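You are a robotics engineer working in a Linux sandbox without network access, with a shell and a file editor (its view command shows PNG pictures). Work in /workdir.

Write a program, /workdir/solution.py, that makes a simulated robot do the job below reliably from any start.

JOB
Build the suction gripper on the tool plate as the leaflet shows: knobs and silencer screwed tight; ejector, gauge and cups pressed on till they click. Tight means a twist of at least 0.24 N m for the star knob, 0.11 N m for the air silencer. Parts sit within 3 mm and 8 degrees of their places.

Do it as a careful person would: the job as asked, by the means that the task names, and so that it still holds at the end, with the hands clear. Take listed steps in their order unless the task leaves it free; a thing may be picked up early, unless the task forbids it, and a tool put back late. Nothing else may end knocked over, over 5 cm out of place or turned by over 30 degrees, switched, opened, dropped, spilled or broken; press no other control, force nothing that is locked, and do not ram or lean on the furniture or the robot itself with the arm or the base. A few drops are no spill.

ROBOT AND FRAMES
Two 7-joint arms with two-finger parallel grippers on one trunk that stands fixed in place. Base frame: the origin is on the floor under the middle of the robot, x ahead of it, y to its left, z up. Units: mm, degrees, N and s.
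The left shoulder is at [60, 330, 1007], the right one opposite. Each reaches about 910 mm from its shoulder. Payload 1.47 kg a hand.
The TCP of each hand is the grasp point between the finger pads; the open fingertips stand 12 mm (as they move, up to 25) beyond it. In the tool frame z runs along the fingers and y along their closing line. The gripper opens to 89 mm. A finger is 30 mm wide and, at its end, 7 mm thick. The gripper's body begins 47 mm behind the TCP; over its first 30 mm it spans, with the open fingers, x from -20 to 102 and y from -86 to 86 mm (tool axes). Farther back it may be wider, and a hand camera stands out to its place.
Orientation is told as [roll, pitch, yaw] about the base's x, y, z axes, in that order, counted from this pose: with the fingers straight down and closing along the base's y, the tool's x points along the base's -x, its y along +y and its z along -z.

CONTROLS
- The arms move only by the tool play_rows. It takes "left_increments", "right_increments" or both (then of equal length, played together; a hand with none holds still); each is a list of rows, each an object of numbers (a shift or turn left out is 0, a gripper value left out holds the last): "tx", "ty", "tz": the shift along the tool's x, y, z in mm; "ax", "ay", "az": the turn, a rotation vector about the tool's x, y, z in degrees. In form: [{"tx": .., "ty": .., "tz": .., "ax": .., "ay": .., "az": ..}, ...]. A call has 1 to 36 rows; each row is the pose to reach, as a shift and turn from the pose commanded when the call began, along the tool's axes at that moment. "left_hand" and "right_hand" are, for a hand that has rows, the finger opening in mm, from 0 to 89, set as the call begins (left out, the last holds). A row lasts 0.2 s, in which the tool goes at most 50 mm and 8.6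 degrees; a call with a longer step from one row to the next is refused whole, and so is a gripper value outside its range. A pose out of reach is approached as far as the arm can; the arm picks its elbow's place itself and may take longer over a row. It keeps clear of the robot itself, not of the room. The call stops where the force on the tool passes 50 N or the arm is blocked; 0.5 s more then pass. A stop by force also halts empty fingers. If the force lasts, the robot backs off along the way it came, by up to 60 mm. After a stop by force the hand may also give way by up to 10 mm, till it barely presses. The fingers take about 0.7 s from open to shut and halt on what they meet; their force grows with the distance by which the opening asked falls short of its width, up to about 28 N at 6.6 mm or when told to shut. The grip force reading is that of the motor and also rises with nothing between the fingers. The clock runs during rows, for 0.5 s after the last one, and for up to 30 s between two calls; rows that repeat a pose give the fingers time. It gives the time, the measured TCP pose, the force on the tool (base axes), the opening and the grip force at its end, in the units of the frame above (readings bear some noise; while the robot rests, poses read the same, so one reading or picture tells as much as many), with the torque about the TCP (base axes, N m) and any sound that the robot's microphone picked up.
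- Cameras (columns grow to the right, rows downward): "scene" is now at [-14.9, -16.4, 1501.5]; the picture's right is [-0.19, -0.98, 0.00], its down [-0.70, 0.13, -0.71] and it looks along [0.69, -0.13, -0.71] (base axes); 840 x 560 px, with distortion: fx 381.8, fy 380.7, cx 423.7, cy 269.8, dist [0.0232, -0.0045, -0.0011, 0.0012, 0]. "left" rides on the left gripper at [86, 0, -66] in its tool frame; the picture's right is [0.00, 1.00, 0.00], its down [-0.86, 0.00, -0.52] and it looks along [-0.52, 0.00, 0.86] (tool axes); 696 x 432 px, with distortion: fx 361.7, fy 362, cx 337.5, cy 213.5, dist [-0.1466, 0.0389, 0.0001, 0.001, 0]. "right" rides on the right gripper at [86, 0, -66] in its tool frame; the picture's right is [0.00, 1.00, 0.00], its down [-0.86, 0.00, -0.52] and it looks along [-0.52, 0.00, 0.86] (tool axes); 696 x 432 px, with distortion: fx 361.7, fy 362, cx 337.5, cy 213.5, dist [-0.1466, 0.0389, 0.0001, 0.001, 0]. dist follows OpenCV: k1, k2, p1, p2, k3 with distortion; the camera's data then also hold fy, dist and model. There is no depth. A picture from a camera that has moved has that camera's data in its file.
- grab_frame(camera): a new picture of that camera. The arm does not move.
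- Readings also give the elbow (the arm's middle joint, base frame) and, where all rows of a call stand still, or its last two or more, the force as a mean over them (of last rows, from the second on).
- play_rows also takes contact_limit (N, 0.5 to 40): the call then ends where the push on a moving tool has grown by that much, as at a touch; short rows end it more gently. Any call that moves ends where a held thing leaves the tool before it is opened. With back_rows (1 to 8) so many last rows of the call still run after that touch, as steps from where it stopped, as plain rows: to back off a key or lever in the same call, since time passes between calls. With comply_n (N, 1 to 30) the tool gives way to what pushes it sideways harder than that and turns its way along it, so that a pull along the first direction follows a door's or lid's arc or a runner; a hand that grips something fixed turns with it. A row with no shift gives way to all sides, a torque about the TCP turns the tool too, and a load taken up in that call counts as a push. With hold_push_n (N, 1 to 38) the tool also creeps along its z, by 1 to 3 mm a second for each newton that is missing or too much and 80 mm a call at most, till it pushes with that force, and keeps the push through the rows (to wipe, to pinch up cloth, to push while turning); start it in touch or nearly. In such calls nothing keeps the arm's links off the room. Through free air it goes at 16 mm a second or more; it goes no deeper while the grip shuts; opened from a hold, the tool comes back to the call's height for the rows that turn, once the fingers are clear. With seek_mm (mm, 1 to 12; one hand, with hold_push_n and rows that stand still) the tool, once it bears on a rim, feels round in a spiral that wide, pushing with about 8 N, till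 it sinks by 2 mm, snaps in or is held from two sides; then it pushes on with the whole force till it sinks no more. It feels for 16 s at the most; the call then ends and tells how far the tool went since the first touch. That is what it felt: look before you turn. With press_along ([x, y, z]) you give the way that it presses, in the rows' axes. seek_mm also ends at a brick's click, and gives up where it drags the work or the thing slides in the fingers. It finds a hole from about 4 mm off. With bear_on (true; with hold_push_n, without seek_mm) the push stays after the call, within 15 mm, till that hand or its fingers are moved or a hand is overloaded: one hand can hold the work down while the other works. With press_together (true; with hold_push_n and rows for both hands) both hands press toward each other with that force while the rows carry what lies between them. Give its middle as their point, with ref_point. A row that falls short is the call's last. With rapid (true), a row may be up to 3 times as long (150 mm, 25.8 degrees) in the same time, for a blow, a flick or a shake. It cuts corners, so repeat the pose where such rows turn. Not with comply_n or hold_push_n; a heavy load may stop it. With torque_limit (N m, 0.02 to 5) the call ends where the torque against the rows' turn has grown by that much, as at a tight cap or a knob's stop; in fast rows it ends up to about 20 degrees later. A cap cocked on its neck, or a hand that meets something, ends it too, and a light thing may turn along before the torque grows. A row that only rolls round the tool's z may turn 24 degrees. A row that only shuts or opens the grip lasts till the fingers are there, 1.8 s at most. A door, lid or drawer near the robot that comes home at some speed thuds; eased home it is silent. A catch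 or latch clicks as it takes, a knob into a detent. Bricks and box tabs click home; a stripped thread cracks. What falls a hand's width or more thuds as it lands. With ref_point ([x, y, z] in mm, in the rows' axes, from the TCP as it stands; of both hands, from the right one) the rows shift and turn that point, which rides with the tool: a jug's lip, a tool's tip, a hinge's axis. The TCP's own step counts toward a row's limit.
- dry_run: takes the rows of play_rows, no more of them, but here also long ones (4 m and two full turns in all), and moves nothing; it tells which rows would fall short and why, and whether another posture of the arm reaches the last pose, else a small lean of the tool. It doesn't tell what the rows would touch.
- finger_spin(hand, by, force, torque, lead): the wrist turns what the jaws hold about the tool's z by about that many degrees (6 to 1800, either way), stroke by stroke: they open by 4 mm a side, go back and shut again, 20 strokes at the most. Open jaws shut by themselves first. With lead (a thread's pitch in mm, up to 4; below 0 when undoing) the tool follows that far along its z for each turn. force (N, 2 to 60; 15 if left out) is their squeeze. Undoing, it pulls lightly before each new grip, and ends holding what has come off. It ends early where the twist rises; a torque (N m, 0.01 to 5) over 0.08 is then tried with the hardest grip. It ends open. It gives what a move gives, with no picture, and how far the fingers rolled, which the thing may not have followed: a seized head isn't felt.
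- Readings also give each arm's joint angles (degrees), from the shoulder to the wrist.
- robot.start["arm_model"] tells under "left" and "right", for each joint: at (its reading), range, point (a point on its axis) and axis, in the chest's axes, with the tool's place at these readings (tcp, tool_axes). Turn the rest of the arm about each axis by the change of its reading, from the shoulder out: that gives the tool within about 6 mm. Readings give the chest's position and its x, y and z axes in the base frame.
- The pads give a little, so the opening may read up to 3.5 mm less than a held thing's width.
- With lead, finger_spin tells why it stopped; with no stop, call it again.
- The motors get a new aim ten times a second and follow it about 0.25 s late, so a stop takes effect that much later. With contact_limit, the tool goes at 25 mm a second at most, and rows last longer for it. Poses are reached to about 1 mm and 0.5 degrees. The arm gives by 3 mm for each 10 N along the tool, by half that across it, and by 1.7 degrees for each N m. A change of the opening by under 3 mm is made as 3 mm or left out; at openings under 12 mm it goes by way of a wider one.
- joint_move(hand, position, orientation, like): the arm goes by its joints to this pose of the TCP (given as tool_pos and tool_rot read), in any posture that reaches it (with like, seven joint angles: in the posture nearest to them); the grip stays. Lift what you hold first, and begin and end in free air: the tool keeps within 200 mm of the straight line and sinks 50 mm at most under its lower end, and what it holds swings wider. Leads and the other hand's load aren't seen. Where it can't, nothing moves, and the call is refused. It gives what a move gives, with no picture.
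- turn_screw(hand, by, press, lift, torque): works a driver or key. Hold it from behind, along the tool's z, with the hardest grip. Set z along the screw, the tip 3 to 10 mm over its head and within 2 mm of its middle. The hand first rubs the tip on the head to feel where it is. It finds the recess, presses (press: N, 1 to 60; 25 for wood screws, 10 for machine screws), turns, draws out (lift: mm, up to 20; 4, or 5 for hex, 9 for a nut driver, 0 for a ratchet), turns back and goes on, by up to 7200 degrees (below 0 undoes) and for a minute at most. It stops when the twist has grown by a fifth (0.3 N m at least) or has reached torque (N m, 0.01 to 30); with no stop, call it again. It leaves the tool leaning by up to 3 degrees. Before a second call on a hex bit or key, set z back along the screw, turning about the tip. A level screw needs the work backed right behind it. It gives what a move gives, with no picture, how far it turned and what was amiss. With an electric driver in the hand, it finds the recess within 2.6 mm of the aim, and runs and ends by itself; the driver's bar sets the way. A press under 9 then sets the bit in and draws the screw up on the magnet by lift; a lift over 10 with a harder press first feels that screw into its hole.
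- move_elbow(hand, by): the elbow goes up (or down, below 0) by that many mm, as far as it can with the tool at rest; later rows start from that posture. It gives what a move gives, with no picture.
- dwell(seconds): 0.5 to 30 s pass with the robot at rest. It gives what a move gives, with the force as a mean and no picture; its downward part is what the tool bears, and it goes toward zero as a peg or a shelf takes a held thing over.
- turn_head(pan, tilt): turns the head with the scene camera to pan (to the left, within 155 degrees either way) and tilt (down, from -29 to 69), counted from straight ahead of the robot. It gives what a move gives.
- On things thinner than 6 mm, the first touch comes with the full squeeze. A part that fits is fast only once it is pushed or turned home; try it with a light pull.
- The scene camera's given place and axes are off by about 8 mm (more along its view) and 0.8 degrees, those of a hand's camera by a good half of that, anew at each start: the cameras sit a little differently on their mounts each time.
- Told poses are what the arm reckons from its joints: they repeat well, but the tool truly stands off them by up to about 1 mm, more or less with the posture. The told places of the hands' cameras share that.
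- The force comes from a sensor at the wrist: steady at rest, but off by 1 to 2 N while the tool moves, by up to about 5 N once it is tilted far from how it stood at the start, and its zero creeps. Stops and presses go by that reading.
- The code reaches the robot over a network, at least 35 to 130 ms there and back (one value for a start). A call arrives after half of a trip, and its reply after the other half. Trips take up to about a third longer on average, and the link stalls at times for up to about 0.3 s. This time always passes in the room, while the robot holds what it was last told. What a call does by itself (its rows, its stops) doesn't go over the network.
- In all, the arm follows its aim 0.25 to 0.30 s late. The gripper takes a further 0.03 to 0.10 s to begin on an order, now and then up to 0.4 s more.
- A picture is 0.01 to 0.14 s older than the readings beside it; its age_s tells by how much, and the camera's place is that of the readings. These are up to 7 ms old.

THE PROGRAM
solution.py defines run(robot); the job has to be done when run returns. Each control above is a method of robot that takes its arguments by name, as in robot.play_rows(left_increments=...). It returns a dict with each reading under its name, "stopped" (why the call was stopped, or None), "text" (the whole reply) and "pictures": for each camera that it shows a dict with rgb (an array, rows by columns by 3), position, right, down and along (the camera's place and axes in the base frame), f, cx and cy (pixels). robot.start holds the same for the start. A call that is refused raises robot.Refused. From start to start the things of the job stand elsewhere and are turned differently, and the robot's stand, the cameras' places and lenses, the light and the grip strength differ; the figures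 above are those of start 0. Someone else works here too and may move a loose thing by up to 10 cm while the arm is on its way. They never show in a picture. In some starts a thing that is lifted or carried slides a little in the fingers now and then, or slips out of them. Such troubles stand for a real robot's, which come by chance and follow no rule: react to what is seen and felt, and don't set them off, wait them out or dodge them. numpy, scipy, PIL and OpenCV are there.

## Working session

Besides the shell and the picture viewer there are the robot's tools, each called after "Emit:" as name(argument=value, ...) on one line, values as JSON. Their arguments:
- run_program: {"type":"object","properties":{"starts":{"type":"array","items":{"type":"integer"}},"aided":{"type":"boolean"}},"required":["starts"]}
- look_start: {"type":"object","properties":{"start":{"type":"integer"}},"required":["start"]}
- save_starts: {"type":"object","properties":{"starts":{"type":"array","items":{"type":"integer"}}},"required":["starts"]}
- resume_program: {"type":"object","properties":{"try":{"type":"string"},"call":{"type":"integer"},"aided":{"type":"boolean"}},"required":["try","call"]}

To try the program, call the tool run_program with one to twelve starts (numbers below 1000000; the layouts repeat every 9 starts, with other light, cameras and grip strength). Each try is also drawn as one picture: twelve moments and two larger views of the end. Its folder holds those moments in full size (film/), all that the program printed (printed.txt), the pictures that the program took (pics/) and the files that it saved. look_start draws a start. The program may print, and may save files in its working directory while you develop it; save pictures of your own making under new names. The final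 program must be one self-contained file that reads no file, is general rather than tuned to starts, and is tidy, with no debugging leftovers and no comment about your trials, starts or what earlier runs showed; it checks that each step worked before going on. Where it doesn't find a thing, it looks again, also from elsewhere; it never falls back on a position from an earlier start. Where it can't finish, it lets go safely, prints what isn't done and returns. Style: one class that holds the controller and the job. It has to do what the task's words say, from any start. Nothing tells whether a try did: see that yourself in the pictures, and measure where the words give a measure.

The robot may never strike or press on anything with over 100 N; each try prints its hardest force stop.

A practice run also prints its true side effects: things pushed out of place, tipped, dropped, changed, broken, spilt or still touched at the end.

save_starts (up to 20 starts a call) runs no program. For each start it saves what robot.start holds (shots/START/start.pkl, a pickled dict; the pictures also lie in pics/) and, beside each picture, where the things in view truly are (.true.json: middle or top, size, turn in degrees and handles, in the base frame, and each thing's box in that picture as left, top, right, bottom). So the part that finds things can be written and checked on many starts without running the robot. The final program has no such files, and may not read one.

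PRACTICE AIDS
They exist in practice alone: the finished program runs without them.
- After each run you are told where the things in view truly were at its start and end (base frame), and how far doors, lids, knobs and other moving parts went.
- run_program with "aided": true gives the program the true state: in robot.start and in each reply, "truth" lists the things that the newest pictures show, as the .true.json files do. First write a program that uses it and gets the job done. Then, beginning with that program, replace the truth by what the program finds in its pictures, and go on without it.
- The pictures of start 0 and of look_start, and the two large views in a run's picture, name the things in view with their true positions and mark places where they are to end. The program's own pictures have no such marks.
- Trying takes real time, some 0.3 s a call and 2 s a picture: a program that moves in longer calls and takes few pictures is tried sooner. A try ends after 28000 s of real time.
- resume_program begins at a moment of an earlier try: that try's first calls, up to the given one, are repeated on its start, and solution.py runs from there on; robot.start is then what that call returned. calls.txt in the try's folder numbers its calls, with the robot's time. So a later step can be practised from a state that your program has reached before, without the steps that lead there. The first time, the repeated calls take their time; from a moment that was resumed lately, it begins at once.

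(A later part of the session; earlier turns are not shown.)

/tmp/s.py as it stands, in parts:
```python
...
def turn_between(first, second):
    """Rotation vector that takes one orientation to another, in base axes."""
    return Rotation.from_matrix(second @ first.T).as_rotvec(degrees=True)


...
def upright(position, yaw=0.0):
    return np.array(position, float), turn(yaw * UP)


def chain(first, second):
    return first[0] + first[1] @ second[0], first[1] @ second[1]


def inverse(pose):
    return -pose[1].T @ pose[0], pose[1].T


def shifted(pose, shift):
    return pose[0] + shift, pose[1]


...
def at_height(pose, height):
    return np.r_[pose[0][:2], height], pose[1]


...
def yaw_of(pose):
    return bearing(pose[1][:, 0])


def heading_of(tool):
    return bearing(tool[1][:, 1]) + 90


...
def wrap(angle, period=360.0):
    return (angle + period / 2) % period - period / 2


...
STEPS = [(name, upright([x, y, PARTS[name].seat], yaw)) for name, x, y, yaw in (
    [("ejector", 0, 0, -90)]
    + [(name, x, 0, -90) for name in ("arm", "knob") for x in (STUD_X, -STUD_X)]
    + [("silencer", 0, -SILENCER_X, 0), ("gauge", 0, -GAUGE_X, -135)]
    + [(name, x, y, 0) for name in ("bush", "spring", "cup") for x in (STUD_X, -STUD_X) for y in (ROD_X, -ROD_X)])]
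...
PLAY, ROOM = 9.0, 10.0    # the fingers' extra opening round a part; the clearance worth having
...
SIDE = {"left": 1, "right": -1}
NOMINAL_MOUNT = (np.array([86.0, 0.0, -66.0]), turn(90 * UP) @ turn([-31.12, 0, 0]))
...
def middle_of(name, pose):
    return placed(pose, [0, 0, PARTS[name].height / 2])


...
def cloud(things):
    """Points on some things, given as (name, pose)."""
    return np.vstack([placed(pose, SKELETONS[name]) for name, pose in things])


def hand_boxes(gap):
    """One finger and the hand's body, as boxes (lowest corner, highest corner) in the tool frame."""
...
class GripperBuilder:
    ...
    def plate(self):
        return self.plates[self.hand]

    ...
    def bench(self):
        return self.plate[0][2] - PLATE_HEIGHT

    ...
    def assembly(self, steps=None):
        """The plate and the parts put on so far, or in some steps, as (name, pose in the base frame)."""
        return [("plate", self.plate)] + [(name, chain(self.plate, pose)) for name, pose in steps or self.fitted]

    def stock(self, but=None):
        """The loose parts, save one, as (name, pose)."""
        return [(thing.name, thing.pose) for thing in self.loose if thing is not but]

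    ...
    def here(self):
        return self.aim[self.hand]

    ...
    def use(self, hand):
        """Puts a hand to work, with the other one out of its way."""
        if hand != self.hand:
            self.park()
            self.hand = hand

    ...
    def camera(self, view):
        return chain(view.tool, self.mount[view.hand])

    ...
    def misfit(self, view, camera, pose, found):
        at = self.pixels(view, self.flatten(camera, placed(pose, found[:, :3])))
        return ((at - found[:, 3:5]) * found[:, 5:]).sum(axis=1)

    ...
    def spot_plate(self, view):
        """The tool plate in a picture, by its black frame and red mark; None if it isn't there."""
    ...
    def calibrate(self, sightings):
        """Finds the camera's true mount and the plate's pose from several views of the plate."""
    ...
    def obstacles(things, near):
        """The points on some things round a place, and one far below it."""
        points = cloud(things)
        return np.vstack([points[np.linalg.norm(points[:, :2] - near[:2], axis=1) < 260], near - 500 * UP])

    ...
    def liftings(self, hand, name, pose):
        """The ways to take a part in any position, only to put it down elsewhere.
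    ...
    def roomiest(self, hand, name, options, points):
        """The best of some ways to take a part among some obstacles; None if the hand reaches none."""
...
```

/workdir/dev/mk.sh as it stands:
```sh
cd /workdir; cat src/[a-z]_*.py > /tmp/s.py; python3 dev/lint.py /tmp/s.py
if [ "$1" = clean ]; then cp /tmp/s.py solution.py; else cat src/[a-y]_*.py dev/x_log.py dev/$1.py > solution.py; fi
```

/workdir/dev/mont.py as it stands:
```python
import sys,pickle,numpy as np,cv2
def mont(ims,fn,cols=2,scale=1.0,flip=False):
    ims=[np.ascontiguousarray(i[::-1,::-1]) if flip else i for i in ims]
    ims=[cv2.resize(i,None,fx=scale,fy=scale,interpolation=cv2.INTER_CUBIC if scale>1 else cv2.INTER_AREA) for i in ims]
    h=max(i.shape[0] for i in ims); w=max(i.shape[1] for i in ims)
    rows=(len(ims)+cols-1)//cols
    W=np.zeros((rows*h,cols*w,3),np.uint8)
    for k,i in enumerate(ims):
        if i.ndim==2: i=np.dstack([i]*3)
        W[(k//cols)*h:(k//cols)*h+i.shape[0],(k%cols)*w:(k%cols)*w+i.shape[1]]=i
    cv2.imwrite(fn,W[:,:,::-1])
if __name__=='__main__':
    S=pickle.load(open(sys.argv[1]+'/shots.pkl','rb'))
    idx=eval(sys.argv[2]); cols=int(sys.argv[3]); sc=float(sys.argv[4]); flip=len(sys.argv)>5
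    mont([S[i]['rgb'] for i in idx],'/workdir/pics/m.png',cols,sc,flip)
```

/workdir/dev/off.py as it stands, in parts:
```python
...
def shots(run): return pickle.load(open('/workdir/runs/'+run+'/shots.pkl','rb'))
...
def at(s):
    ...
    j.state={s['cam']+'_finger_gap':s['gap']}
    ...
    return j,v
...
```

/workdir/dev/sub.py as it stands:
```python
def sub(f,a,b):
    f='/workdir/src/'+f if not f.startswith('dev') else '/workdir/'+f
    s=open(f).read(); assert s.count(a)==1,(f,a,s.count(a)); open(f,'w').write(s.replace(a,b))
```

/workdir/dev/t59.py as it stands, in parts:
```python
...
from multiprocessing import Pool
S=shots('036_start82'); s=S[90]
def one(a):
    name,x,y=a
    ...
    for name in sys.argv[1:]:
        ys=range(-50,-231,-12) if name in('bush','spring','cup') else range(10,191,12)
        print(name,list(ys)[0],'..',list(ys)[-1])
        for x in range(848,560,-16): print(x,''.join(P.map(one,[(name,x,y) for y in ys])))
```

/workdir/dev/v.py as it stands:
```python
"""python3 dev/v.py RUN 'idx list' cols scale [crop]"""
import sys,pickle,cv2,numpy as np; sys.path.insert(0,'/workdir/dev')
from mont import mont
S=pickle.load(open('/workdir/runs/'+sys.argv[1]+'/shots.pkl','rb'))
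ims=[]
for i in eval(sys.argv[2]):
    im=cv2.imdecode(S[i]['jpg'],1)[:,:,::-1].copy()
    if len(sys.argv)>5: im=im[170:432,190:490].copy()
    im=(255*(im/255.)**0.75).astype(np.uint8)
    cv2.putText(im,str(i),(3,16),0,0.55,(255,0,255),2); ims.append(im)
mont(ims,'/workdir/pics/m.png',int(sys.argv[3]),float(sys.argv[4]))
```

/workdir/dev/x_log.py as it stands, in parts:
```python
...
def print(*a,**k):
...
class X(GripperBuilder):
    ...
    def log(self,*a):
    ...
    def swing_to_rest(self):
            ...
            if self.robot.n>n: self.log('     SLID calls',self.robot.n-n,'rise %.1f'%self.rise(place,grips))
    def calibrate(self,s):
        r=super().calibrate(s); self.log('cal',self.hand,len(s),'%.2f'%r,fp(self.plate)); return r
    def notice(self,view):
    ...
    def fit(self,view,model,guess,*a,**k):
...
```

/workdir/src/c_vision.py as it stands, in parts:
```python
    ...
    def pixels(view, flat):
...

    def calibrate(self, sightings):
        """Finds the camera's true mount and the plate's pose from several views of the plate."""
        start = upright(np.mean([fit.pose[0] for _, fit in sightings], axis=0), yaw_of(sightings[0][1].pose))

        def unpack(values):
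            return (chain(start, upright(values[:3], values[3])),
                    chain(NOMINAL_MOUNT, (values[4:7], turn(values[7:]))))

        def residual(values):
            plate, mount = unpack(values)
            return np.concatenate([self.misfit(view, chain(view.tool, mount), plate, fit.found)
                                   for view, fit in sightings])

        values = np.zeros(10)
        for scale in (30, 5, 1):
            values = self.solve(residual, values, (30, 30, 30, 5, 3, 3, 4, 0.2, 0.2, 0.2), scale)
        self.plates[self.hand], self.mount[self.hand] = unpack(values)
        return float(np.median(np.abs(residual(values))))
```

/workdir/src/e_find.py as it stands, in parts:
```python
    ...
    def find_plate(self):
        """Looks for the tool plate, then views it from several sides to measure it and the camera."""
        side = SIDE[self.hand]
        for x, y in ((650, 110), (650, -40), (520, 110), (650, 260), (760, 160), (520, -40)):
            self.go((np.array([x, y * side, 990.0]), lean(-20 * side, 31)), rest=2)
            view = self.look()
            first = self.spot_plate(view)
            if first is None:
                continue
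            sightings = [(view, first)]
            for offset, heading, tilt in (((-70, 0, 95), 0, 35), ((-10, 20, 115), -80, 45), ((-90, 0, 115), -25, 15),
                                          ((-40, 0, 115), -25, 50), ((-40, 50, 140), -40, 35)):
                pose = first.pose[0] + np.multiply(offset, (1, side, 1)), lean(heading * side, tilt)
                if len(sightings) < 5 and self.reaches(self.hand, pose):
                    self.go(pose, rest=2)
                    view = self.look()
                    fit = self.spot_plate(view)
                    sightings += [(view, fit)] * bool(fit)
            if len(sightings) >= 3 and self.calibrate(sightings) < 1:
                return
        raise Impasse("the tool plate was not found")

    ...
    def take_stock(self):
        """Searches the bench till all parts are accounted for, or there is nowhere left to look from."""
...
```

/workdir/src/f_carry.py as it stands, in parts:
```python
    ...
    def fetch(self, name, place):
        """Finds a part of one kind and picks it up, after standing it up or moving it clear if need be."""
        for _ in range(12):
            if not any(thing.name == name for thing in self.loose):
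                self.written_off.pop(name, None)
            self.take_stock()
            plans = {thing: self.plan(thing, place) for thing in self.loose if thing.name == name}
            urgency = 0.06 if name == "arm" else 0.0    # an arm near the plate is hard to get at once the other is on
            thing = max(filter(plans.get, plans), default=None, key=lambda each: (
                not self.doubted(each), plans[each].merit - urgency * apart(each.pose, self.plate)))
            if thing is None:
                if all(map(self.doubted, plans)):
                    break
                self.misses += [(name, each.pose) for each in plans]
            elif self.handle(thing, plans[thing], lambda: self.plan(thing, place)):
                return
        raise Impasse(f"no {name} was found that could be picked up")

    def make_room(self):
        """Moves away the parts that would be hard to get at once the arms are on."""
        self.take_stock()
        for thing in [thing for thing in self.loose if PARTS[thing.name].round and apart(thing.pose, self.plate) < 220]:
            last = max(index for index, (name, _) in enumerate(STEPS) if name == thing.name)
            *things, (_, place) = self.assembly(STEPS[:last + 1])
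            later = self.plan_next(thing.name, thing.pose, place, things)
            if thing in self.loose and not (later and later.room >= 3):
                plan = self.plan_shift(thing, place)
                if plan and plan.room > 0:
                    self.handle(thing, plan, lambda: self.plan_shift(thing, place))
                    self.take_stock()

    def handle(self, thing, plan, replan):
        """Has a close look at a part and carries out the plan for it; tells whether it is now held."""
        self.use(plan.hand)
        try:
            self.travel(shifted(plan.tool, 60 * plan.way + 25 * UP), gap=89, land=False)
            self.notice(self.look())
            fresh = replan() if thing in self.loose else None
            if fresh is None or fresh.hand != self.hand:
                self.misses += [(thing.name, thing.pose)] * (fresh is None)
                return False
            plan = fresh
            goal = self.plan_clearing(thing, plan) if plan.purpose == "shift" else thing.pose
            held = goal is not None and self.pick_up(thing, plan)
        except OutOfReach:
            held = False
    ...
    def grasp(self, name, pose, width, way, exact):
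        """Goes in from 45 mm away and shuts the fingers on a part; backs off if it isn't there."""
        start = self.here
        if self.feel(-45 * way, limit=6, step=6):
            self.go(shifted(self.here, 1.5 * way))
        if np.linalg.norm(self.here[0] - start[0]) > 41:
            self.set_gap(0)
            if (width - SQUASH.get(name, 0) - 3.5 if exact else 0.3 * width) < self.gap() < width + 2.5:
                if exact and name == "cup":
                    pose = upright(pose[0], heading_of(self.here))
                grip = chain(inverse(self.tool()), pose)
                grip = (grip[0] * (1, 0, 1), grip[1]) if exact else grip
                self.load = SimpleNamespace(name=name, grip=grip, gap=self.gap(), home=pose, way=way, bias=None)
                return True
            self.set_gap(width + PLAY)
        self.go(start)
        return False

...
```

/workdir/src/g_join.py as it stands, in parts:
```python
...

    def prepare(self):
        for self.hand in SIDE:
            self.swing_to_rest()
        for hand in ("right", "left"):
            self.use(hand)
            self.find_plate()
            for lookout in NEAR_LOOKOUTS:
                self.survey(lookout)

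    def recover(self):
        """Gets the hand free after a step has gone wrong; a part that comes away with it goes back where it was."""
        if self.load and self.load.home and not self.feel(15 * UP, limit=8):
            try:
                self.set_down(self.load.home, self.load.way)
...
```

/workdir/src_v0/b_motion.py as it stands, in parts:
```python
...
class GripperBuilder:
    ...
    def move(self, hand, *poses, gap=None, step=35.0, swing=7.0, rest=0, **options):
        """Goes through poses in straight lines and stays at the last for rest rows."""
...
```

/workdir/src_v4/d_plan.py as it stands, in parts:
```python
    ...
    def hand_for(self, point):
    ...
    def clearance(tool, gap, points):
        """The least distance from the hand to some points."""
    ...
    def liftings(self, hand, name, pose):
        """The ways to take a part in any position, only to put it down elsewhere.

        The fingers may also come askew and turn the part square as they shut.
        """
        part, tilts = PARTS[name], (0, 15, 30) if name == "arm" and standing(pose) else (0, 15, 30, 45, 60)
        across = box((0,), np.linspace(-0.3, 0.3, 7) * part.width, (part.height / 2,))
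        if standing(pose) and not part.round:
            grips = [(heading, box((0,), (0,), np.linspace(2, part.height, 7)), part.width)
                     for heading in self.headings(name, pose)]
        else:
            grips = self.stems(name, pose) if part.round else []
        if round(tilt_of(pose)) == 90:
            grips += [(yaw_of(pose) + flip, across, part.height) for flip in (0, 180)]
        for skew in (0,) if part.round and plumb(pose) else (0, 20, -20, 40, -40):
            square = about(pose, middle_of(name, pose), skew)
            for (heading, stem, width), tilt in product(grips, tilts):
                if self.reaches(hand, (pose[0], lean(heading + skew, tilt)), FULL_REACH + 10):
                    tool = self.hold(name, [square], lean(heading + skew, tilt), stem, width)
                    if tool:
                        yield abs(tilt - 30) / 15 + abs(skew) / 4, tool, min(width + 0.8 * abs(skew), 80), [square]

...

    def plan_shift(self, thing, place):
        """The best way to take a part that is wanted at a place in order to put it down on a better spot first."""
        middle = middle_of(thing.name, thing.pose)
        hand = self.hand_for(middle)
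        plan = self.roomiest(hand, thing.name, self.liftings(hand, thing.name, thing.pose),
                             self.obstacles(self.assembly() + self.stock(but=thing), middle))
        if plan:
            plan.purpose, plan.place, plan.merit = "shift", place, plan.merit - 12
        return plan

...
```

```bash
cd /workdir/dev; cp -r ../src ../src_v5; python3 - <<'E'
from sub import sub
sub('d_plan.py','(0, 15, 30, 45, 60)','(0, 15, 30, 45, 60, 70)')
E
sed -i 's/range(848,560,-16)/range(848,600,-16)/; s/range(-50,-231,-12)/range(-50,-183,-12)/; s/range(10,191,12)/range(10,143,12)/' t59.py; time python3 t59.py spring bush
```

```text
spring -50 .. -182
848  # # # # # # # s . . . .
832  # # # # # # o s s . . .
816  # # # # # # o s s . . .
800  # # # # - - o s . . . .
784  # # # # - o s s . . . .
768    # # # - o s . . . . .
752        - o s s . . . . .
736          o s . . . . . .
720          o s . . . . . .
704          o . . . . . . .
688          o s s . . . . .
672        # - o s s . . . .
656      - - - o s s . . . .
640  - - - - o s s s . . . .
624  - - o s - o s . . . . .
608  . . . . . . . . . . . .
bush -50 .. -182
848  # # # # # # - s s . . .
832  # # # # # # o s s . . .
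816  # # # # # # o s s . . .
800  # # # # - - o s . . . .
784  # # # - o s s s . . . .
768      # # o s s s . . . .
752        - o s s . . . . .
736          o s . . . . . .
720          o s . . . . . .
704          o . . . . . . .
688          o s s . . . . .
672        # o o s . . . . .
656      - - - o s s . . . .
640  - - - - o o s s . . . .
624  - o s s s s s . . . . .
608  . . . . . . . . . . . .
real	1m41.803s
user	2m25.685s
sys	0m1.503s
```

```bash
cd /workdir/dev; cat > t60.py <<'E'
from off import *
S=shots('036_start82'); s=S[90]
j,v=at(s); j.hand='right'; j.fitted=list(STEPS[:14]); j.loose=[t for t in j.loose if t.name=='cup' or t.name=='spring' and t.pose[0][1]>-130]
t=[t for t in j.loose if t.name=='spring'][0]; print(t.pose[0],j.plate[0],[x.pose[0] for x in j.loose])
def rep(things):
    R=[]
    for cost,tool,width,poses in j.liftings('right',t.name,t.pose):
        p=j.roomiest('right',t.name,[(cost,tool,width,poses)],j.obstacles(things,t.pose[0]))
        if p: R.append((p.room,wrap(heading_of(tool)),np.degrees(np.arctan2(tool[1][2,0],-tool[1][2,2])),p))
    for room,h,tl,p in sorted(R,key=lambda r:-r[0])[:5]:
        out=[]
        for n,q in things:
            P=cloud([(n,q)]); local=(P-p.tool[0])@p.tool[1]; x,y,z=local[:,0],np.abs(local[:,1]),local[:,2]
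            for b,(low,high) in enumerate(hand_boxes(p.width+PLAY)):
                d=np.max([low[0]-x,x-high[0],low[1]-y,y-high[1],low[2]-z,z-high[2]],axis=0)
                if d.min()<2: out.append('%s b%d %.1f %s'%(n,b,d.min(),local[d.argmin()].round()))
        print('room %.1f hd %.0f tilt %.0f way %s'%(room,h,tl,p.way),out)
rep(j.assembly()+j.stock(but=t)); print(); rep(j.assembly())
E
python3 t60.py
```

```text
[ 668.15 -105.15  739.75] [712.83 -20.09 789.47] [array([ 737.05, -357.85,  744.47]), array([ 738.8 , -252.24,  744.47]), array([ 722.  , -163.75,  744.47]), array([ 804.26, -222.39,  744.47]), array([ 668.15, -105.15,  739.75])]
room -3.8 hd 70 tilt 70 way [-0.32 -0.88  0.34] ['arm b2 1.1 [ 18. -32. -25.]', 'arm b3 -3.8 [ 14. -28. -35.]', 'cup b3 0.7 [ 10.  48. -24.]']
room -3.8 hd 40 tilt 70 way [-0.72 -0.6   0.34] ['arm b2 1.5 [ 18. -26. -25.]', 'arm b3 -2.7 [ 15. -17. -33.]', 'arm b4 -3.8 [ 88.  -6. -51.]']
room -3.9 hd 50 tilt 70 way [-0.6  -0.72  0.34] ['arm b2 1.1 [ 18. -28. -25.]', 'arm b3 -3.9 [ 14. -18. -36.]', 'arm b4 -2.4 [ 89. -11. -49.]']
room -4.1 hd 20 tilt 70 way [-0.88 -0.32  0.34] ['plate b1 -0.4 [ 14. -25.   0.]', 'plate b2 -3.2 [  8. -32. -18.]', 'plate b3 -2.7 [ 15. -34. -26.]', 'arm b2 1.6 [ 18. -37. -24.]', 'arm b3 -2.7 [ 14.  16. -37.]', 'arm b4 -4.1 [ 85.   3. -51.]']
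room -4.8 hd 30 tilt 70 way [0. 0. 1.] ['plate b1 0.9 [ 16. -26.   4.]', 'plate b2 1.4 [ 10. -36. -12.]', 'arm b2 1.6 [ 19. -31. -24.]', 'arm b3 -2.5 [ 15. -15. -32.]', 'arm b4 -4.3 [ 88.  -0. -51.]']

room 1.9 hd 100 tilt 70 way [ 0.16 -0.93  0.34] ['arm b3 1.9 [ 19. -16. -22.]']
room 0.4 hd 90 tilt 70 way [-0.   -0.94  0.34] ['arm b2 1.4 [ 18. -19. -24.]', 'arm b3 0.4 [ 18. -19. -24.]']
room -1.9 hd 80 tilt 70 way [-0.16 -0.93  0.34] ['arm b2 1.1 [ 18. -36. -25.]', 'arm b3 -1.9 [ 16. -35. -30.]']
room -2.8 hd 100 tilt 60 way [ 0.15 -0.85  0.5 ] ['arm b2 -2.1 [ 14. -32. -22.]', 'arm b3 -1.3 [ 17. -16. -27.]', 'arm b4 -0.4 [ 85. -26. -47.]']
room -3.8 hd 70 tilt 70 way [-0.32 -0.88  0.34] ['arm b2 1.1 [ 18. -32. -25.]', 'arm b3 -3.8 [ 14. -28. -35.]']
```

```bash
cd /workdir; ls pics | head -50; cat dev/x_common.py | head -30; ls runs | head -12
```

```text
all_scene.png
leaf0.png
m.png
m1.png

import pickle,os
np.set_printoptions(precision=2,suppress=True,linewidth=170)
class Proxy:
    def __init__(s,r): s.r=r; s.n=0; s.start=r.start; s.Refused=r.Refused
    def __getattr__(s,k):
        f=getattr(s.r,k)
        def g(**kw):
            s.n+=1; return f(**kw)
        return g
class X(GripperBuilder):
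    shots=[]
    def __init__(self,robot,resume=None):
        super().__init__(Proxy(robot))
        if resume:
            d=pickle.load(open('/workdir/runs/'+resume[0]+'/cp_'+resume[1]+'.pkl','rb')); self.robot.n=d.pop('n'); self.__dict__.update(d)
    def cp(self,tag):
        d={k:v for k,v in self.__dict__.items() if k not in('robot',)}; d['n']=self.robot.n
        d['state']={k:v for k,v in self.state.items() if k!='pictures'}
        pickle.dump(d,open('cp_'+tag+'.pkl','wb')); print('== checkpoint',tag,'call',self.robot.n,'t',self.state['t'])
    def look(self,hand):
        shot = self.robot.grab_frame(camera=hand)["pictures"][hand]
        rec=dict(shot,cam=hand,name='',tp=self.tool(hand)[0],tr=self.state[hand+'_tool_rot'],gap=self.gap(hand),mount=self.mount[hand],n=self.robot.n,plate=self.plate,held=self.held[hand],fitted=list(self.fitted),loose=list(self.loose)); self.shots.append(rec)
        return self.make_view(hand, shot, self.tool(hand), self.gap(hand))
    def save(self): pickle.dump(self.shots,open('shots.pkl','wb'))
    def show(self,h,tag=''):
        l=self.state; extra=[x for x in l['text'].split('\n') if not x.startswith(('t:','left_','right_','chest','head','left joints','right joints'))]
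        part=chain(self.tool(h),self.held[h])[0] if self.held[h] is not None else self.tool(h)[0]
        print(tag,'at',part,'dev',self.tool(h)[0]-self.aim[h][0],'F',self.force(h),'T',self.torque(h),'gap',self.gap(h),l[h+'_grip_force'],[e[:160] for e in extra])
    def cal(self,h):
002_start0
003_start1
004_start0
005_start0
005_start5
005_start7
005_start8
006_start0
007_start0
008_start0
009_start0
010_start0
```

```bash
cd /workdir; grep -h " cal " runs/036_start82/log.txt; python3 - <<'E'
import glob,re,numpy as np
R=[]
for f in sorted(glob.glob('runs/03*_start*/log.txt')):
    for l in open(f):
        m=re.search(r'cal (\w+) (\d) ([\d.]+) \(([-\d.]+) ([-\d.]+) ([-\d.]+)',l)
        if m:
            v=[float(x) for x in m.groups()[1:]]; e=np.array(v[2:])-(710,-20,785); R.append(e)
            if np.abs(e).max()>2 or v[0]<5: print(f[5:-8],m.group(1),v[:2],e.round(1))
print(len(R),np.percentile(R,[0,5,50,95,100],axis=0))
E
python3 dev/v.py 036_start82 "[0,1,2,3,4,5]" 3 0.66
```

```text
  14    23 cal right 5 0.46 (712.8 -20.1 789.5 y-0 t0)
  35    50 cal left 5 0.17 (710.5 -20.0 784.7 y-0 t0)
031_start30 right [5.0, 0.21] [ 1.3 -1.5  2.1]
031_start34 right [5.0, 0.15] [-0.6  2.4 -1.7]
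031_start37 right [5.0, 0.31] [ 1.2 -2.2 -2.2]
034_start65 right [5.0, 0.22] [ 1.7 -1.6  2.1]
036_start82 right [5.0, 0.46] [ 2.8 -0.1  4.5]
036_start83 right [5.0, 0.27] [-0.5  1.  -2.7]
144 [[-1.6   -2.2   -2.7  ]
 [-1.1   -1.24  -1.2  ]
 [ 0.     0.2   -0.1  ]
 [ 1.285  1.1    1.255]
 [ 2.8    2.4    4.5  ]]
```

View /workdir/pics/m.png

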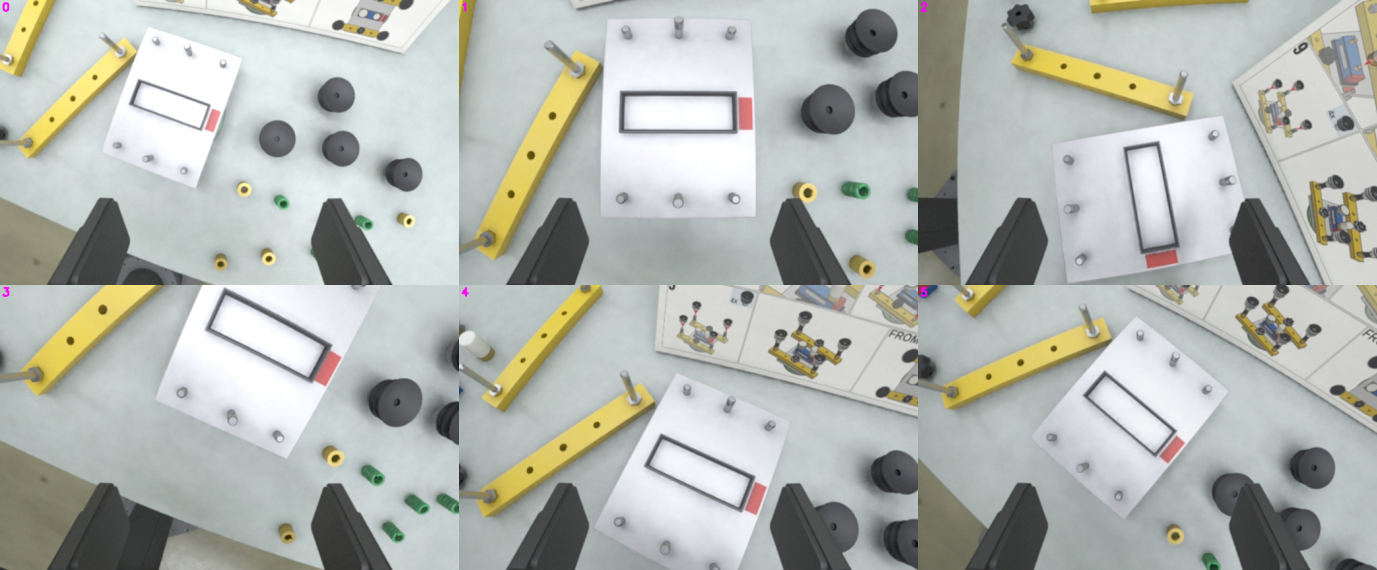

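```bash
cd /workdir/dev; cat > t61.py <<'E'
from off import *
def sight(run,hand):
    out=[]
    for s in shots(run):
        if s['by']=='find_plate' and s['cam']==hand:
            j,v=at(s); f=j.spot_plate(v)
            if f: out.append((v,f))
    return j,out
if __name__=='__main__':
  for run in ('036_start82','036_start83','031_start37','036_start81'):
    j,G=sight(run,'right'); j.hand='right'
    def show(tag,G):
        j.mount=dict(j.mount); j.plates=dict(j.plates); r=j.calibrate(G); m=chain(inverse(NOMINAL_MOUNT),j.mount['right'])
        print(run,tag,'%.2f'%r,j.plate[0]-(710,-20,785),m[0],turn_between(np.eye(3),m[1]),[round(float(np.median(np.abs(j.misfit(v,j.camera(v),j.plate,f.found)))),2) for v,f in G])
    show('all',G)
    for k in range(len(G)): show('-%d'%k,G[:k]+G[k+1:])
    print([('%.2f'%f.support,f.pose[0]-(710,-20,785)) for v,f in G], G[0][0].matrix[0,0],G[0][0].lens)
E
python3 t61.py; python3 - <<'E'
import pickle,numpy as np
np.set_printoptions(precision=1,suppress=True,linewidth=200)
H=pickle.load(open('/workdir/runs/036_start82/hist.pkl','rb'))
for n,k,kw,r in H[:9]: print(n,k,np.array(r['right_tool_pos']),np.array(r['right_joint angles']),r['t'])
S=pickle.load(open('/workdir/runs/036_start82/shots.pkl','rb'))
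for s in S[:6]: print(s['n'],s['age_s'],s['tool'][0])
E
```

```text
036_start82 all 0.46 [ 2.83 -0.08  4.47] [ 1.67 -5.41  3.23] [-0.05  0.2   0.13] [0.51, 0.3, 0.43, 0.43, 0.75]
036_start82 -0 0.38 [2.64 0.53 4.83] [ 1.25 -3.13  2.96] [0.56 0.17 0.06] [0.33, 0.22, 0.47, 0.57]
036_start82 -1 0.34 [ 3.7  -2.04  4.03] [ 3.82 -5.09  3.06] [-0.    0.17  0.17] [0.56, 0.14, 0.4, 0.33]
036_start82 -2 0.37 [ 3.11 -0.01  7.4 ] [ 2.22 -5.55  1.24] [ 0.08  0.1  -0.38] [0.38, 0.2, 0.37, 0.9]
036_start82 -3 0.34 [ 3.21 -1.23  3.02] [ 2.18 -6.79  3.99] [-0.38  0.29  0.37] [0.5, 0.4, 0.16, 0.37]
036_start82 -4 0.35 [1.3  0.81 5.15] [ 1.52 -3.36  3.2 ] [ 0.14  0.01 -0.06] [0.42, 0.24, 0.47, 0.28]
[('0.99', array([-3.02,  0.29,  8.93])), ('1.00', array([-2.8 ,  2.29,  8.07])), ('0.95', array([-1.85,  0.51,  7.98])), ('1.00', array([-3.79,  0.09,  7.76])), ('1.00', array([-3.09, -1.99,  5.97]))] 361.7 [-0.15  0.04  0.    0.    0.  ]
036_start83 all 0.27 [-0.53  1.02 -2.7 ] [1.51 1.41 6.17] [-0.1   0.04  0.65] [0.17, 0.27, 0.26, 0.26, 0.56]
036_start83 -0 0.26 [-0.51  1.24 -2.51] [1.47 2.48 5.96] [ 0.21 -0.01  0.68] [0.23, 0.21, 0.2, 0.59]
036_start83 -1 0.20 [-1.77  2.3  -2.49] [-0.23  1.08  6.33] [-0.3   0.04  0.71] [0.21, 0.15, 0.14, 0.29]
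036_start83 -2 0.18 [-0.38  1.71 -4.48] [0.48 2.02 7.9 ] [0.05 0.12 0.67] [0.16, 0.21, 0.11, 0.38]
036_start83 -3 0.24 [-0.82  1.75 -1.42] [1.02 2.17 5.02] [0.04 0.01 0.53] [0.17, 0.28, 0.16, 0.51]
036_start83 -4 0.19 [-0.24  0.54 -2.88] [2.01 1.   6.24] [-0.16  0.04  0.7 ] [0.2, 0.21, 0.18, 0.16]
[('1.00', array([0.04, 3.59, 3.74])), ('1.00', array([0.99, 3.  , 3.08])), ('0.95', array([1.75, 4.92, 2.75])), ('1.00', array([-1.12,  1.74,  3.74])), ('1.00', array([-0.5 ,  3.52,  5.3 ]))] 361.7 [-0.15  0.04  0.    0.    0.  ]
031_start37 all 0.32 [ 1.2  -2.21 -2.22] [-2.72  0.54 -1.33] [-0.56  0.18 -0.35] [0.32, 0.31, 0.22, 0.43, 0.35]
031_start37 -0 0.25 [ 1.1  -2.14 -1.82] [-2.81  2.21 -1.76] [-0.13  0.18 -0.31] [0.3, 0.2, 0.2, 0.33]
031_start37 -1 0.22 [ 1.17 -1.86 -2.42] [-2.73 -0.37 -1.15] [-0.71  0.13 -0.34] [0.29, 0.21, 0.18, 0.16]
031_start37 -2 0.19 [ 0.83 -3.34 -2.46] [-1.55  0.84 -1.12] [-0.65  0.14 -0.37] [0.28, 0.2, 0.12, 0.16]
031_start37 -3 0.16 [ 1.23 -1.91 -4.14] [-3.51  1.59  0.59] [-0.36  0.29 -0.55] [0.23, 0.14, 0.16, 0.13]
031_start37 -4 0.20 [ 1.33 -2.57 -1.06] [-2.38  0.13 -2.52] [-0.68  0.15 -0.14] [0.27, 0.18, 0.2, 0.15]
[('1.00', array([ 5.92, -2.9 , -2.55])), ('1.00', array([ 4.05, -4.58, -3.09])), ('0.98', array([ 3.63,  0.53, -3.23])), ('0.95', array([ 3.75, -3.6 , -3.85])), ('0.99', array([ 4.47, -2.56, -3.15]))] 361.7 [-0.15  0.04  0.    0.    0.  ]
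036_start81 all 0.19 [-0.37 -0.4  -0.08] [ 1.12  3.27 -5.75] [-0.13 -0.24  0.15] [0.18, 0.22, 0.24, 0.14, 0.2]
036_start81 -0 0.19 [-0.4  -0.39  0.03] [ 0.78  3.54 -5.81] [-0.06 -0.15  0.19] [0.22, 0.25, 0.11, 0.21]
036_start81 -1 0.15 [-0.47 -0.27 -0.34] [ 0.93  2.91 -5.63] [-0.21 -0.23  0.17] [0.18, 0.21, 0.12, 0.12]
036_start81 -2 0.13 [-0.23 -0.9  -0.19] [ 1.7   3.12 -5.62] [-0.16 -0.25  0.17] [0.18, 0.11, 0.11, 0.15]
036_start81 -3 0.17 [-0.39 -0.3  -1.08] [ 0.86  3.69 -4.81] [-0.07 -0.2   0.13] [0.21, 0.13, 0.24, 0.13]
036_start81 -4 0.15 [-0.28 -0.45  0.39] [ 1.21  3.26 -6.2 ] [-0.13 -0.24  0.18] [0.18, 0.1, 0.24, 0.12]
[('1.00', array([ 3.35,  0.77, -6.07])), ('1.00', array([ 3.8 , -0.07, -5.24])), ('0.97', array([ 0.48,  4.66, -5.07])), ('0.95', array([ 1.27,  0.99, -6.35])), ('1.00', array([ 4.51,  1.82, -4.56]))] 361.7 [-0.15  0.04  0.    0.    0.  ]
1 joint_move [ 385.7 -255.  1060.4] [  73.5  -43.3  -42.1  126.7  -27.1   88.1 -139.1] 3.5
2 joint_move [ 560.3 -350.3 1010. ] [ -0.9 -14.2  -1.7 137.1   2.8  26.3  -4.8] 6.9
3 play_rows [ 649.7 -109.5  988.9] [ 10.5  11.4  10.5 112.1  -5.8  25.7   4.9] 9.6
5 play_rows [637.2 -20.3 887.5] [ 38.8  25.6  -9.8 107.9 -40.6  20.8  66. ] 11.7
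7 play_rows [697.  -40.1 908. ] [-31.8  65.8  71.1  86.6 -27.6  40.6 -53.9] 15.5
9 play_rows [617.3 -20.2 907.6] [ -4.2  31.5  40.6  96.8 -30.1  46.5  23. ] 18.5
11 play_rows [667.3 -20.2 907.9] [ 40.4  29.5 -22.3 113.  -41.7 -15.3  46.2] 21.2
13 play_rows [666.4 -69.7 932.8] [-27.1  32.8  52.8 108.5 -34.   19.9   2.3] 23.3Traceback (most recent call last):
  File "<stdin>", line 4, in <module>
KeyError: 'right_tool_pos'
```

```bash
cd /workdir; python3 - <<'E'
import glob,re,numpy as np
np.set_printoptions(precision=2,suppress=True,linewidth=200)
D={}
for f in sorted(glob.glob('runs/0[23]*_start*/log.txt')):
    if int(f[5:8])<28: continue
    d={}
    for l in open(f):
        m=re.search(r'cal (\w+) (\d) ([\d.]+) \(([-\d.]+) ([-\d.]+) ([-\d.]+)',l)
        if m: v=[float(x) for x in m.groups()[1:]]; d[m.group(1)]=np.r_[v[1],np.array(v[2:])-(710,-20,785)]
    if len(d)==2: D[f.split('start')[1]]=np.r_[d['left'],d['right']]
A=np.array(list(D.values())); print(len(A),'mean',A.mean(0),'std',A.std(0),'max',np.abs(A).max(0))
print('corr z',np.corrcoef(A[:,3],A[:,7])[0,1],'res/err',np.corrcoef(np.r_[A[:,0],A[:,4]],np.abs(np.r_[A[:,3],A[:,7]]))[0,1])
m=(A[:,3]+A[:,7])/2; w=(A[:,3]/A[:,0]**2+A[:,7]/A[:,4]**2)/(1/A[:,0]**2+1/A[:,4]**2)
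print(m.std(),np.abs(m).max(),w.std(),np.abs(w).max())
E
```

```text
82 mean [ 0.21 -0.01  0.1  -0.03  0.2   0.08  0.27 -0.12] std [0.06 0.66 0.59 0.64 0.06 0.69 0.76 0.96] max [0.43 1.9  1.6  1.8  0.46 2.8  2.4  4.5 ]
corr z -0.1729309628816465 res/err 0.4142542133870421
0.5316275952765136 2.1000000000000227 0.4369642829081321 1.3851620947630776
```

```bash
cd /workdir/dev; python3 - <<'E'
from sub import sub
sub('c_vision.py','''    def calibrate(self, sightings):
        """Finds the camera's true mount and the plate's pose from several views of the plate."""
        start = upright(np.mean([fit.pose[0] for _, fit in sightings], axis=0), yaw_of(sightings[0][1].pose))
''','''    def calibrate(self, sightings, height=None):
        """Finds the camera's true mount and the plate's pose from several views; returns the misfit in pixels."""
        start = upright(np.mean([fit.pose[0] for _, fit in sightings], axis=0), yaw_of(sightings[0][1].pose))
        start = at_height(start, height or start[0][2])
''')
sub('c_vision.py','(30, 30, 30, 5, 3, 3, 4, 0.2, 0.2, 0.2)','(30, 30, 0 if height else 30, 5, 3, 3, 4, 0.2, 0.2, 0.2)')
sub('e_find.py','''        """Looks for the tool plate, then views it from several sides to measure it and the camera."""''','''        """Looks for the tool plate, then views it from several sides; returns those sightings and their misfit."""''')
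sub('e_find.py','''            if len(sightings) >= 3 and self.calibrate(sightings) < 1:
                return
''','''            misfit = self.calibrate(sightings) if len(sightings) >= 3 else np.inf
            if misfit < 1:
                return sightings, misfit
''')
sub('g_join.py','''    def prepare(self):
        for self.hand in SIDE:
            self.swing_to_rest()
        for hand in ("right", "left"):
            self.use(hand)
            self.find_plate()
            for lookout''','''    def prepare(self):
        """Measures the plate with both cameras, which then agree on its height, and looks over the bench."""
        sightings, misfits = {}, {}
        for self.hand in SIDE:
            self.swing_to_rest()
        for hand in ("left", "right"):
            self.use(hand)
            sightings[hand], misfits[hand] = self.find_plate()
        height = np.average([self.plates[hand][0][2] for hand in SIDE], weights=[misfits[hand] ** -2 for hand in SIDE])
        for hand in ("right", "left"):
            self.use(hand)
            self.calibrate(sightings[hand], height)
            for lookout''')
sub('dev/x_log.py','''    def calibrate(self,s):
        r=super().calibrate(s);''','''    def calibrate(self,s,h=None):
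        r=super().calibrate(s,h);''')
E
cat > t62.py <<'E'
from t61 import *
from multiprocessing import Pool
def one(run):
    J={h:sight(run,h) for h in SIDE}; out=[]; R={}
    for h,(j,G) in J.items(): j.hand=h; j.mount=dict(j.mount); j.plates={}; R[h]=j.calibrate(G); out+=list(j.plate[0]-(710,-20,785))
    z=np.average([J[h][0].plate[0][2] for h in SIDE],weights=[R[h]**-2 for h in SIDE])
    for h,(j,G) in J.items(): j.calibrate(G,z); out+=list(j.plate[0]-(710,-20,785))
    return out
if __name__=='__main__':
    runs=[f.split('/')[-1] for f in sorted(glob.glob('/workdir/runs/03[1346]_start*'))]
    A=np.array(Pool(2).map(one,runs)); print(A.std(0)); print(np.abs(A).max(0)); print(A[runs.index('036_start82')])
E
time python3 t62.py
```

```text
[0.72 0.65 0.73 0.73 0.8  1.19 0.69 0.65 0.52 0.77 0.86 0.52]
[1.9  1.62 1.79 2.83 2.42 4.47 1.9  1.62 1.34 3.27 2.55 1.34]
[ 0.52  0.01 -0.28  2.83 -0.08  4.47  0.57  0.01  0.28  3.27 -1.49  0.28]
real	0m33.195s
user	0m47.556s
sys	0m1.318s
```

```bash
cd /workdir; grep -E " room (-[0-9.]+|[012]\.[0-9]) " runs/03*/log.txt | cut -c6-160 | head -30; grep -cE " room " runs/036_start72/log.txt
```

```text
030_start26/log.txt: 728  1300   pick spring (643.3 -145.1 740.0 y0 t0) right hd 70 tilt 45 room 1.8 slant #81
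031_start35/log.txt: 754  1282   pick spring (643.7 -144.6 739.7 y0 t0) right hd 70 tilt 45 room 1.8 slant #83
032_start44/log.txt: 751  1322   pick spring (642.9 -145.8 739.4 y0 t0) right hd 70 tilt 45 room 1.5 slant #80
033_start53/log.txt: 753  1336   pick spring (643.1 -145.0 739.6 y0 t0) right hd 70 tilt 45 room 1.8 slant #80
034_start62/log.txt: 781  1364   pick spring (643.4 -144.9 739.0 y0 t0) right hd 70 tilt 45 room 1.7 slant #83
034_start65/log.txt: 677  1249   pick bush (695.5 -128.9 742.1 y0 t0) right hd 100 tilt 45 room 0.8  #71
034_start71/log.txt: 779  1374   pick spring (641.6 -144.4 739.4 y0 t0) right hd 70 tilt 45 room 1.7 slant #80
036_start80/log.txt: 790  1428   pick spring (643.5 -144.6 738.9 y0 t0) right hd 70 tilt 45 room 1.8 slant #83
19
```

```bash
cd /workdir/dev; python3 - <<'E'
from sub import sub
sub('f_carry.py','''        for _ in range(12):
            if not any(thing.name == name for thing in self.loose):''','''        for attempt in range(14):
            if not any(thing.name == name for thing in self.loose):''')
sub('f_carry.py','''            if thing is None:
                if all(map(self.doubted, plans)):''','''            if attempt < 5 and (thing is None or plans[thing].room < 1) and any(map(self.unblock, plans)):
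                continue
            if thing is None:
                if all(map(self.doubted, plans)):''')
sub('f_carry.py','''            if thing in self.loose and not (later and later.room >= 3):
                plan = self.plan_shift(thing, place)
                if plan and plan.room > 0:
                    self.handle(thing, plan, lambda: self.plan_shift(thing, place))
                    self.take_stock()
''','''            if thing in self.loose and not (later and later.room >= 3):
                self.move_aside(thing)

    def unblock(self, thing):
        """Moves away a loose part that keeps the hand from another one; tells whether there was one to move."""
        plan = self.plan_lifting(thing, self.assembly())
        stops = [shifted(plan.tool, back * plan.way) for back in (0, 30, 60)] if plan and plan.room > -6 else []
        return any(self.move_aside(other) for other in self.loose if other is not thing and any(
            self.clearance(stop, plan.width + PLAY, cloud([(other.name, other.pose)])) < 3 for stop in stops))

    def move_aside(self, thing):
        """Puts a part down on a spot with more room; tells whether there was a way to try that."""
        place = chain(self.plate, dict(STEPS)[thing.name])
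        plan = self.plan_shift(thing, place)
        if not plan or plan.room <= 0:
            return False
        self.handle(thing, plan, lambda: self.plan_shift(thing, place))
        self.take_stock()
        return True
''')
sub('d_plan.py','''    def plan_shift(self, thing, place):
        """The best way to take a part that is wanted at a place in order to put it down on a better spot first."""
        middle = middle_of(thing.name, thing.pose)
        hand = self.hand_for(middle)
        plan = self.roomiest(hand, thing.name, self.liftings(hand, thing.name, thing.pose),
                             self.obstacles(self.assembly() + self.stock(but=thing), middle))
''','''    def plan_lifting(self, thing, things):
        """The best way to get any hold of a part among some things."""
        middle = middle_of(thing.name, thing.pose)
        hand = self.hand_for(middle)
        options = self.liftings(hand, thing.name, thing.pose)
        return self.roomiest(hand, thing.name, options, self.obstacles(things, middle))

    def plan_shift(self, thing, place):
        """The best way to take a part that is wanted at a place in order to put it down on a better spot first."""
        plan = self.plan_lifting(thing, self.assembly() + self.stock(but=thing))
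''')
E
cd ..; grep -n "== cp 1[1-4]" runs/036_start82/log.txt; sh dev/res.sh 036_start82 772
```

```text
114: 651  1242 == cp 11 real 1122 cpu 28
125: 714  1318 == cp 12 real 1189 cpu 31
132: 739  1353 == cp 13 real 1218 cpu 32
143: 772  1401 == cp 14 real 1260 cpu 34
unused globals ['PIN_TOP', '_', 'lobe', 'skeleton']
 772  1401 == cp 14 real 1260 cpu 34
```

Emit:
resume_program(try="036_start82", call=772)

```text
start 82: the program ran to its end; ended at 2046 s after 393 calls; force stops 0; side effects: none; picture: runs/037_start82/film.png
truly, at the start (base frame, mm): cup arm middle [674.0, 128.0, 778.0], turned -29.0 degrees; guide bush middle [638.0, -148.0, 748.0], turned 60.0 degrees; coil spring middle [638.0, -204.0, 753.0], turned 57.0 degrees; guide bush middle [525.0, -154.0, 748.0], turned 55.0 degrees; coil spring middle [629.0, -289.0, 753.0], turned 124.0 degrees; cup arm middle [791.0, 247.0, 778.0], turned -3.0 degrees; guide bush middle [555.0, -216.0, 748.0], turned 66.0 degrees; coil spring middle [582.0, -286.0, 753.0], turned 59.0 degrees; guide bush middle [673.0, -405.0, 748.0], turned 111.0 degrees; coil spring middle [649.0, -334.0, 753.0], turned 53.0 degrees; star knob middle [578.0, 243.0, 751.0], turned 89.0 degrees; suction cup middle [717.0, -162.0, 760.0], turned 63.0 degrees; suction cup middle [735.0, -250.0, 760.0], turned 101.0 degrees; star knob middle [568.0, 319.0, 751.0], turned 109.0 degrees; suction cup middle [800.0, -220.0, 760.0], turned 90.0 degrees; suction cup middle [734.0, -355.0, 760.0], turned 100.0 degrees
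truly, at the end (base frame, mm): cup arm middle [780.0, -20.0, 823.0], turned -90.0 degrees; guide bush middle [640.0, -117.0, 814.0], turned -11.0 degrees; coil spring middle [663.0, -108.0, 753.0], turned 58.0 degrees; guide bush middle [780.0, 77.0, 814.0], turned 65.0 degrees; coil spring middle [780.0, 77.0, 835.0], turned 144.0 degrees; cup arm middle [640.0, -20.0, 823.0], turned -90.0 degrees; guide bush middle [780.0, -117.0, 814.0], turned 76.0 degrees; coil spring middle [639.0, 77.0, 835.0], turned 79.0 degrees; guide bush middle [640.0, 77.0, 814.0], turned 164.0 degrees; coil spring middle [780.0, -116.0, 835.0], turned 62.0 degrees; star knob middle [780.0, -20.0, 812.0], turned 77.0 degrees; suction cup middle [538.0, -387.0, 760.0], turned -8.0 degrees; suction cup middle [538.0, -248.0, 760.0], turned 61.0 degrees; star knob middle [640.0, -20.0, 812.0], turned 79.0 degrees; suction cup middle [800.0, -220.0, 760.0], turned 90.0 degrees; suction cup middle [734.0, -355.0, 760.0], turned 100.0 degrees
Trouble: the hand is held off its pose.
Stopped: no spring was found that could be picked up. Not put on: 1 x spring, 4 x cup
```

```bash
cd /workdir; grep -vE "route: tried" runs/037_start82/log.txt | cut -c1-260 | head -60
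```

```text
 772  1401 == cp 14 real 0 cpu 1
 772  1401 STEP 14 spring [-70. -97.  37.]
 775  1407   SHIFT cup (738.3 -249.8 744.5 y0 t0) right hd 10 tilt 30 room 15.2  #0
 785  1420    grasp True gap 37.7
 785  1420    set down (541.8 -249.3 744.5 y-10 t0)
 789  1427      felt after 23.1 of 32.0 F [-0.6 -1.3 -0.1]
 790  1428      felt after 0.5 of 10.0 F [-0.5 -1.3 -0.9]
 796  1439   notice #2 0.1s +cup[ 541 -250] missing {}
 799  1447   SHIFT cup (719.7 -161.9 744.5 y0 t0) right hd 70 tilt 45 room 14.3  #3
 807  1457    grasp True gap 37.4
 807  1457    set down (541.2 -389.3 744.5 y-70 t0)
 811  1471      felt after 24.2 of 32.0 F [-0.7 -1.4 -0.2]
 812  1472      felt after 1.5 of 10.0 F [-0.6 -1.6  0. ]
 817  1480    MISPREDICTED [-48 -27  47 154  54  19 -39] [-150   26  138  155  -51   17   38]
 824  1490   notice #7 0.7s +cup[ 539 -388] missing {}
 827  1497   SHIFT spring (663.3 -106.9 739.7 y0 t0) right hd 100 tilt 70 room 2.4 slant #8
 836  1509      felt after 39.2 of 45.0 F [-0.6 -1.3 -0.3]
 838  1511    grasp False gap 25.5
 839  1512   PICK FAILED None 25.5
 843  1517   SHIFT spring (663.4 -106.8 739.7 y0 t0) right hd 100 tilt 70 room 2.4 slant #10
 852  1529      felt after 41.6 of 45.0 F [-0.5 -1.1 -0.5]
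 854  1531    grasp False gap 25.9
 855  1533   PICK FAILED None 26.3
 859  1541   SHIFT cup (541.6 -250.5 744.5 y0 t0) right hd 10 tilt 30 room 43.3  #12
 869  1554    grasp True gap 37.4
 869  1554    set down (541.8 -249.3 744.5 y-10 t0)
 873  1559      felt after 22.5 of 32.0 F [-0.8 -1.9  0.4]
 874  1560      felt after 0.8 of 10.0 F [-0.4 -1.2 -1.1]
 880  1567   notice #14 1.0s +cup[ 540 -248] missing {}
 884  1580   SHIFT spring (666.0 -105.8 739.7 y0 t0) right hd 80 tilt 70 room -1.5 slant #15
 893  1592      felt after 40.6 of 45.0 F [-0.9 -0.4  2.3]
 895  1594    grasp False gap 25.5
 896  1595   PICK FAILED None 25.5
 901  1611    SWING right [-51  54  93 141  37 -65 -71] [ -3 -14   1 137   3  26  -4] [ 600.  -174.4 1004.5] [ 559.6 -350.5 1009.9] None by travel
 905  1624   SHIFT spring (666.6 -104.8 739.7 y0 t0) right hd 20 tilt 70 room -3.5 slant #17
 910  1638    SWING right [ -73   22   94  129 -158   20  139] [ -5 -14   2 137   4  26  -6] [ 600.  -128.7 1004.5] [ 560.  -350.5 1009.7] None by travel
 920  1653      felt after 11.7 of 45.0 F [-1.9 -0.9 -2.2]
 922  1655    grasp False gap 25.5
 923  1656   PICK FAILED None 25.5
 927  1666   SHIFT spring (663.4 -106.4 739.7 y0 t0) right hd 100 tilt 70 room 2.3 slant #19
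 937  1679      felt after 39.4 of 45.0 F [0.2 0.6 1.3]
 939  1682    grasp False gap 26.3
 940  1682   PICK FAILED None 26.3
 944  1688   SHIFT spring (663.9 -108.3 739.7 y0 t0) right hd 80 tilt 70 room -0.6 slant #21
 953  1698      felt after 2.1 of 45.0 F [ 1.1 -0.3 -6.3]
 955  1700    grasp False gap 25.5
 956  1701   PICK FAILED None 25.5
 961  1715    SWING right [-53  43  89 143  35 -58 -60] [ -3 -14   0 137   4  26  -6] [ 600.  -176.8 1004.5] [ 559.9 -349.8 1009.9] None by travel
 965  1728   SHIFT spring (664.6 -107.3 739.7 y0 t0) right hd 20 tilt 70 room -1.9 slant #23
 970  1741    SWING right [ -74   22   94  130 -156   21  137] [ -2 -14   0 137   3  26  -5] [ 599.1 -131.2 1004.5] [ 560.2 -350.4 1010.1] None by travel
 980  1757      felt after 9.7 of 45.0 F [-0.5 -0.7 -4.2]
 982  1759    grasp False gap 25.2
 983  1760   PICK FAILED None 25.5
 987  1769   SHIFT spring (663.7 -106.6 739.7 y0 t0) right hd 0 tilt 70 room -5.8  #25
Trouble: the hand is held off its pose.
 998  1799   SHIFT cup (541.7 -249.8 744.0 y0 t0) right hd 10 tilt 30 room 43.2  #26
1009  1813    grasp True gap 37.4
1009  1813    set down (541.8 -249.3 744.5 y-10 t0)
1013  1819      felt after 22.5 of 32.0 F [-1.1 -0.8 -0.3]
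1014  1820      felt after 0.6 of 10.0 F [-1.2 -0.8 -0.2]
```

```bash
cd /workdir/dev; python3 - <<'E'
from sub import sub
sub('f_carry.py','''        if np.linalg.norm(self.here[0] - start[0]) > 41:''','''        if np.linalg.norm(self.here[0] - start[0]) > (41 if exact else 36):''')
E
cd ..; sh dev/mk.sh full
```

```text
unused globals ['PIN_TOP', '_', 'lobe', 'skeleton']
```

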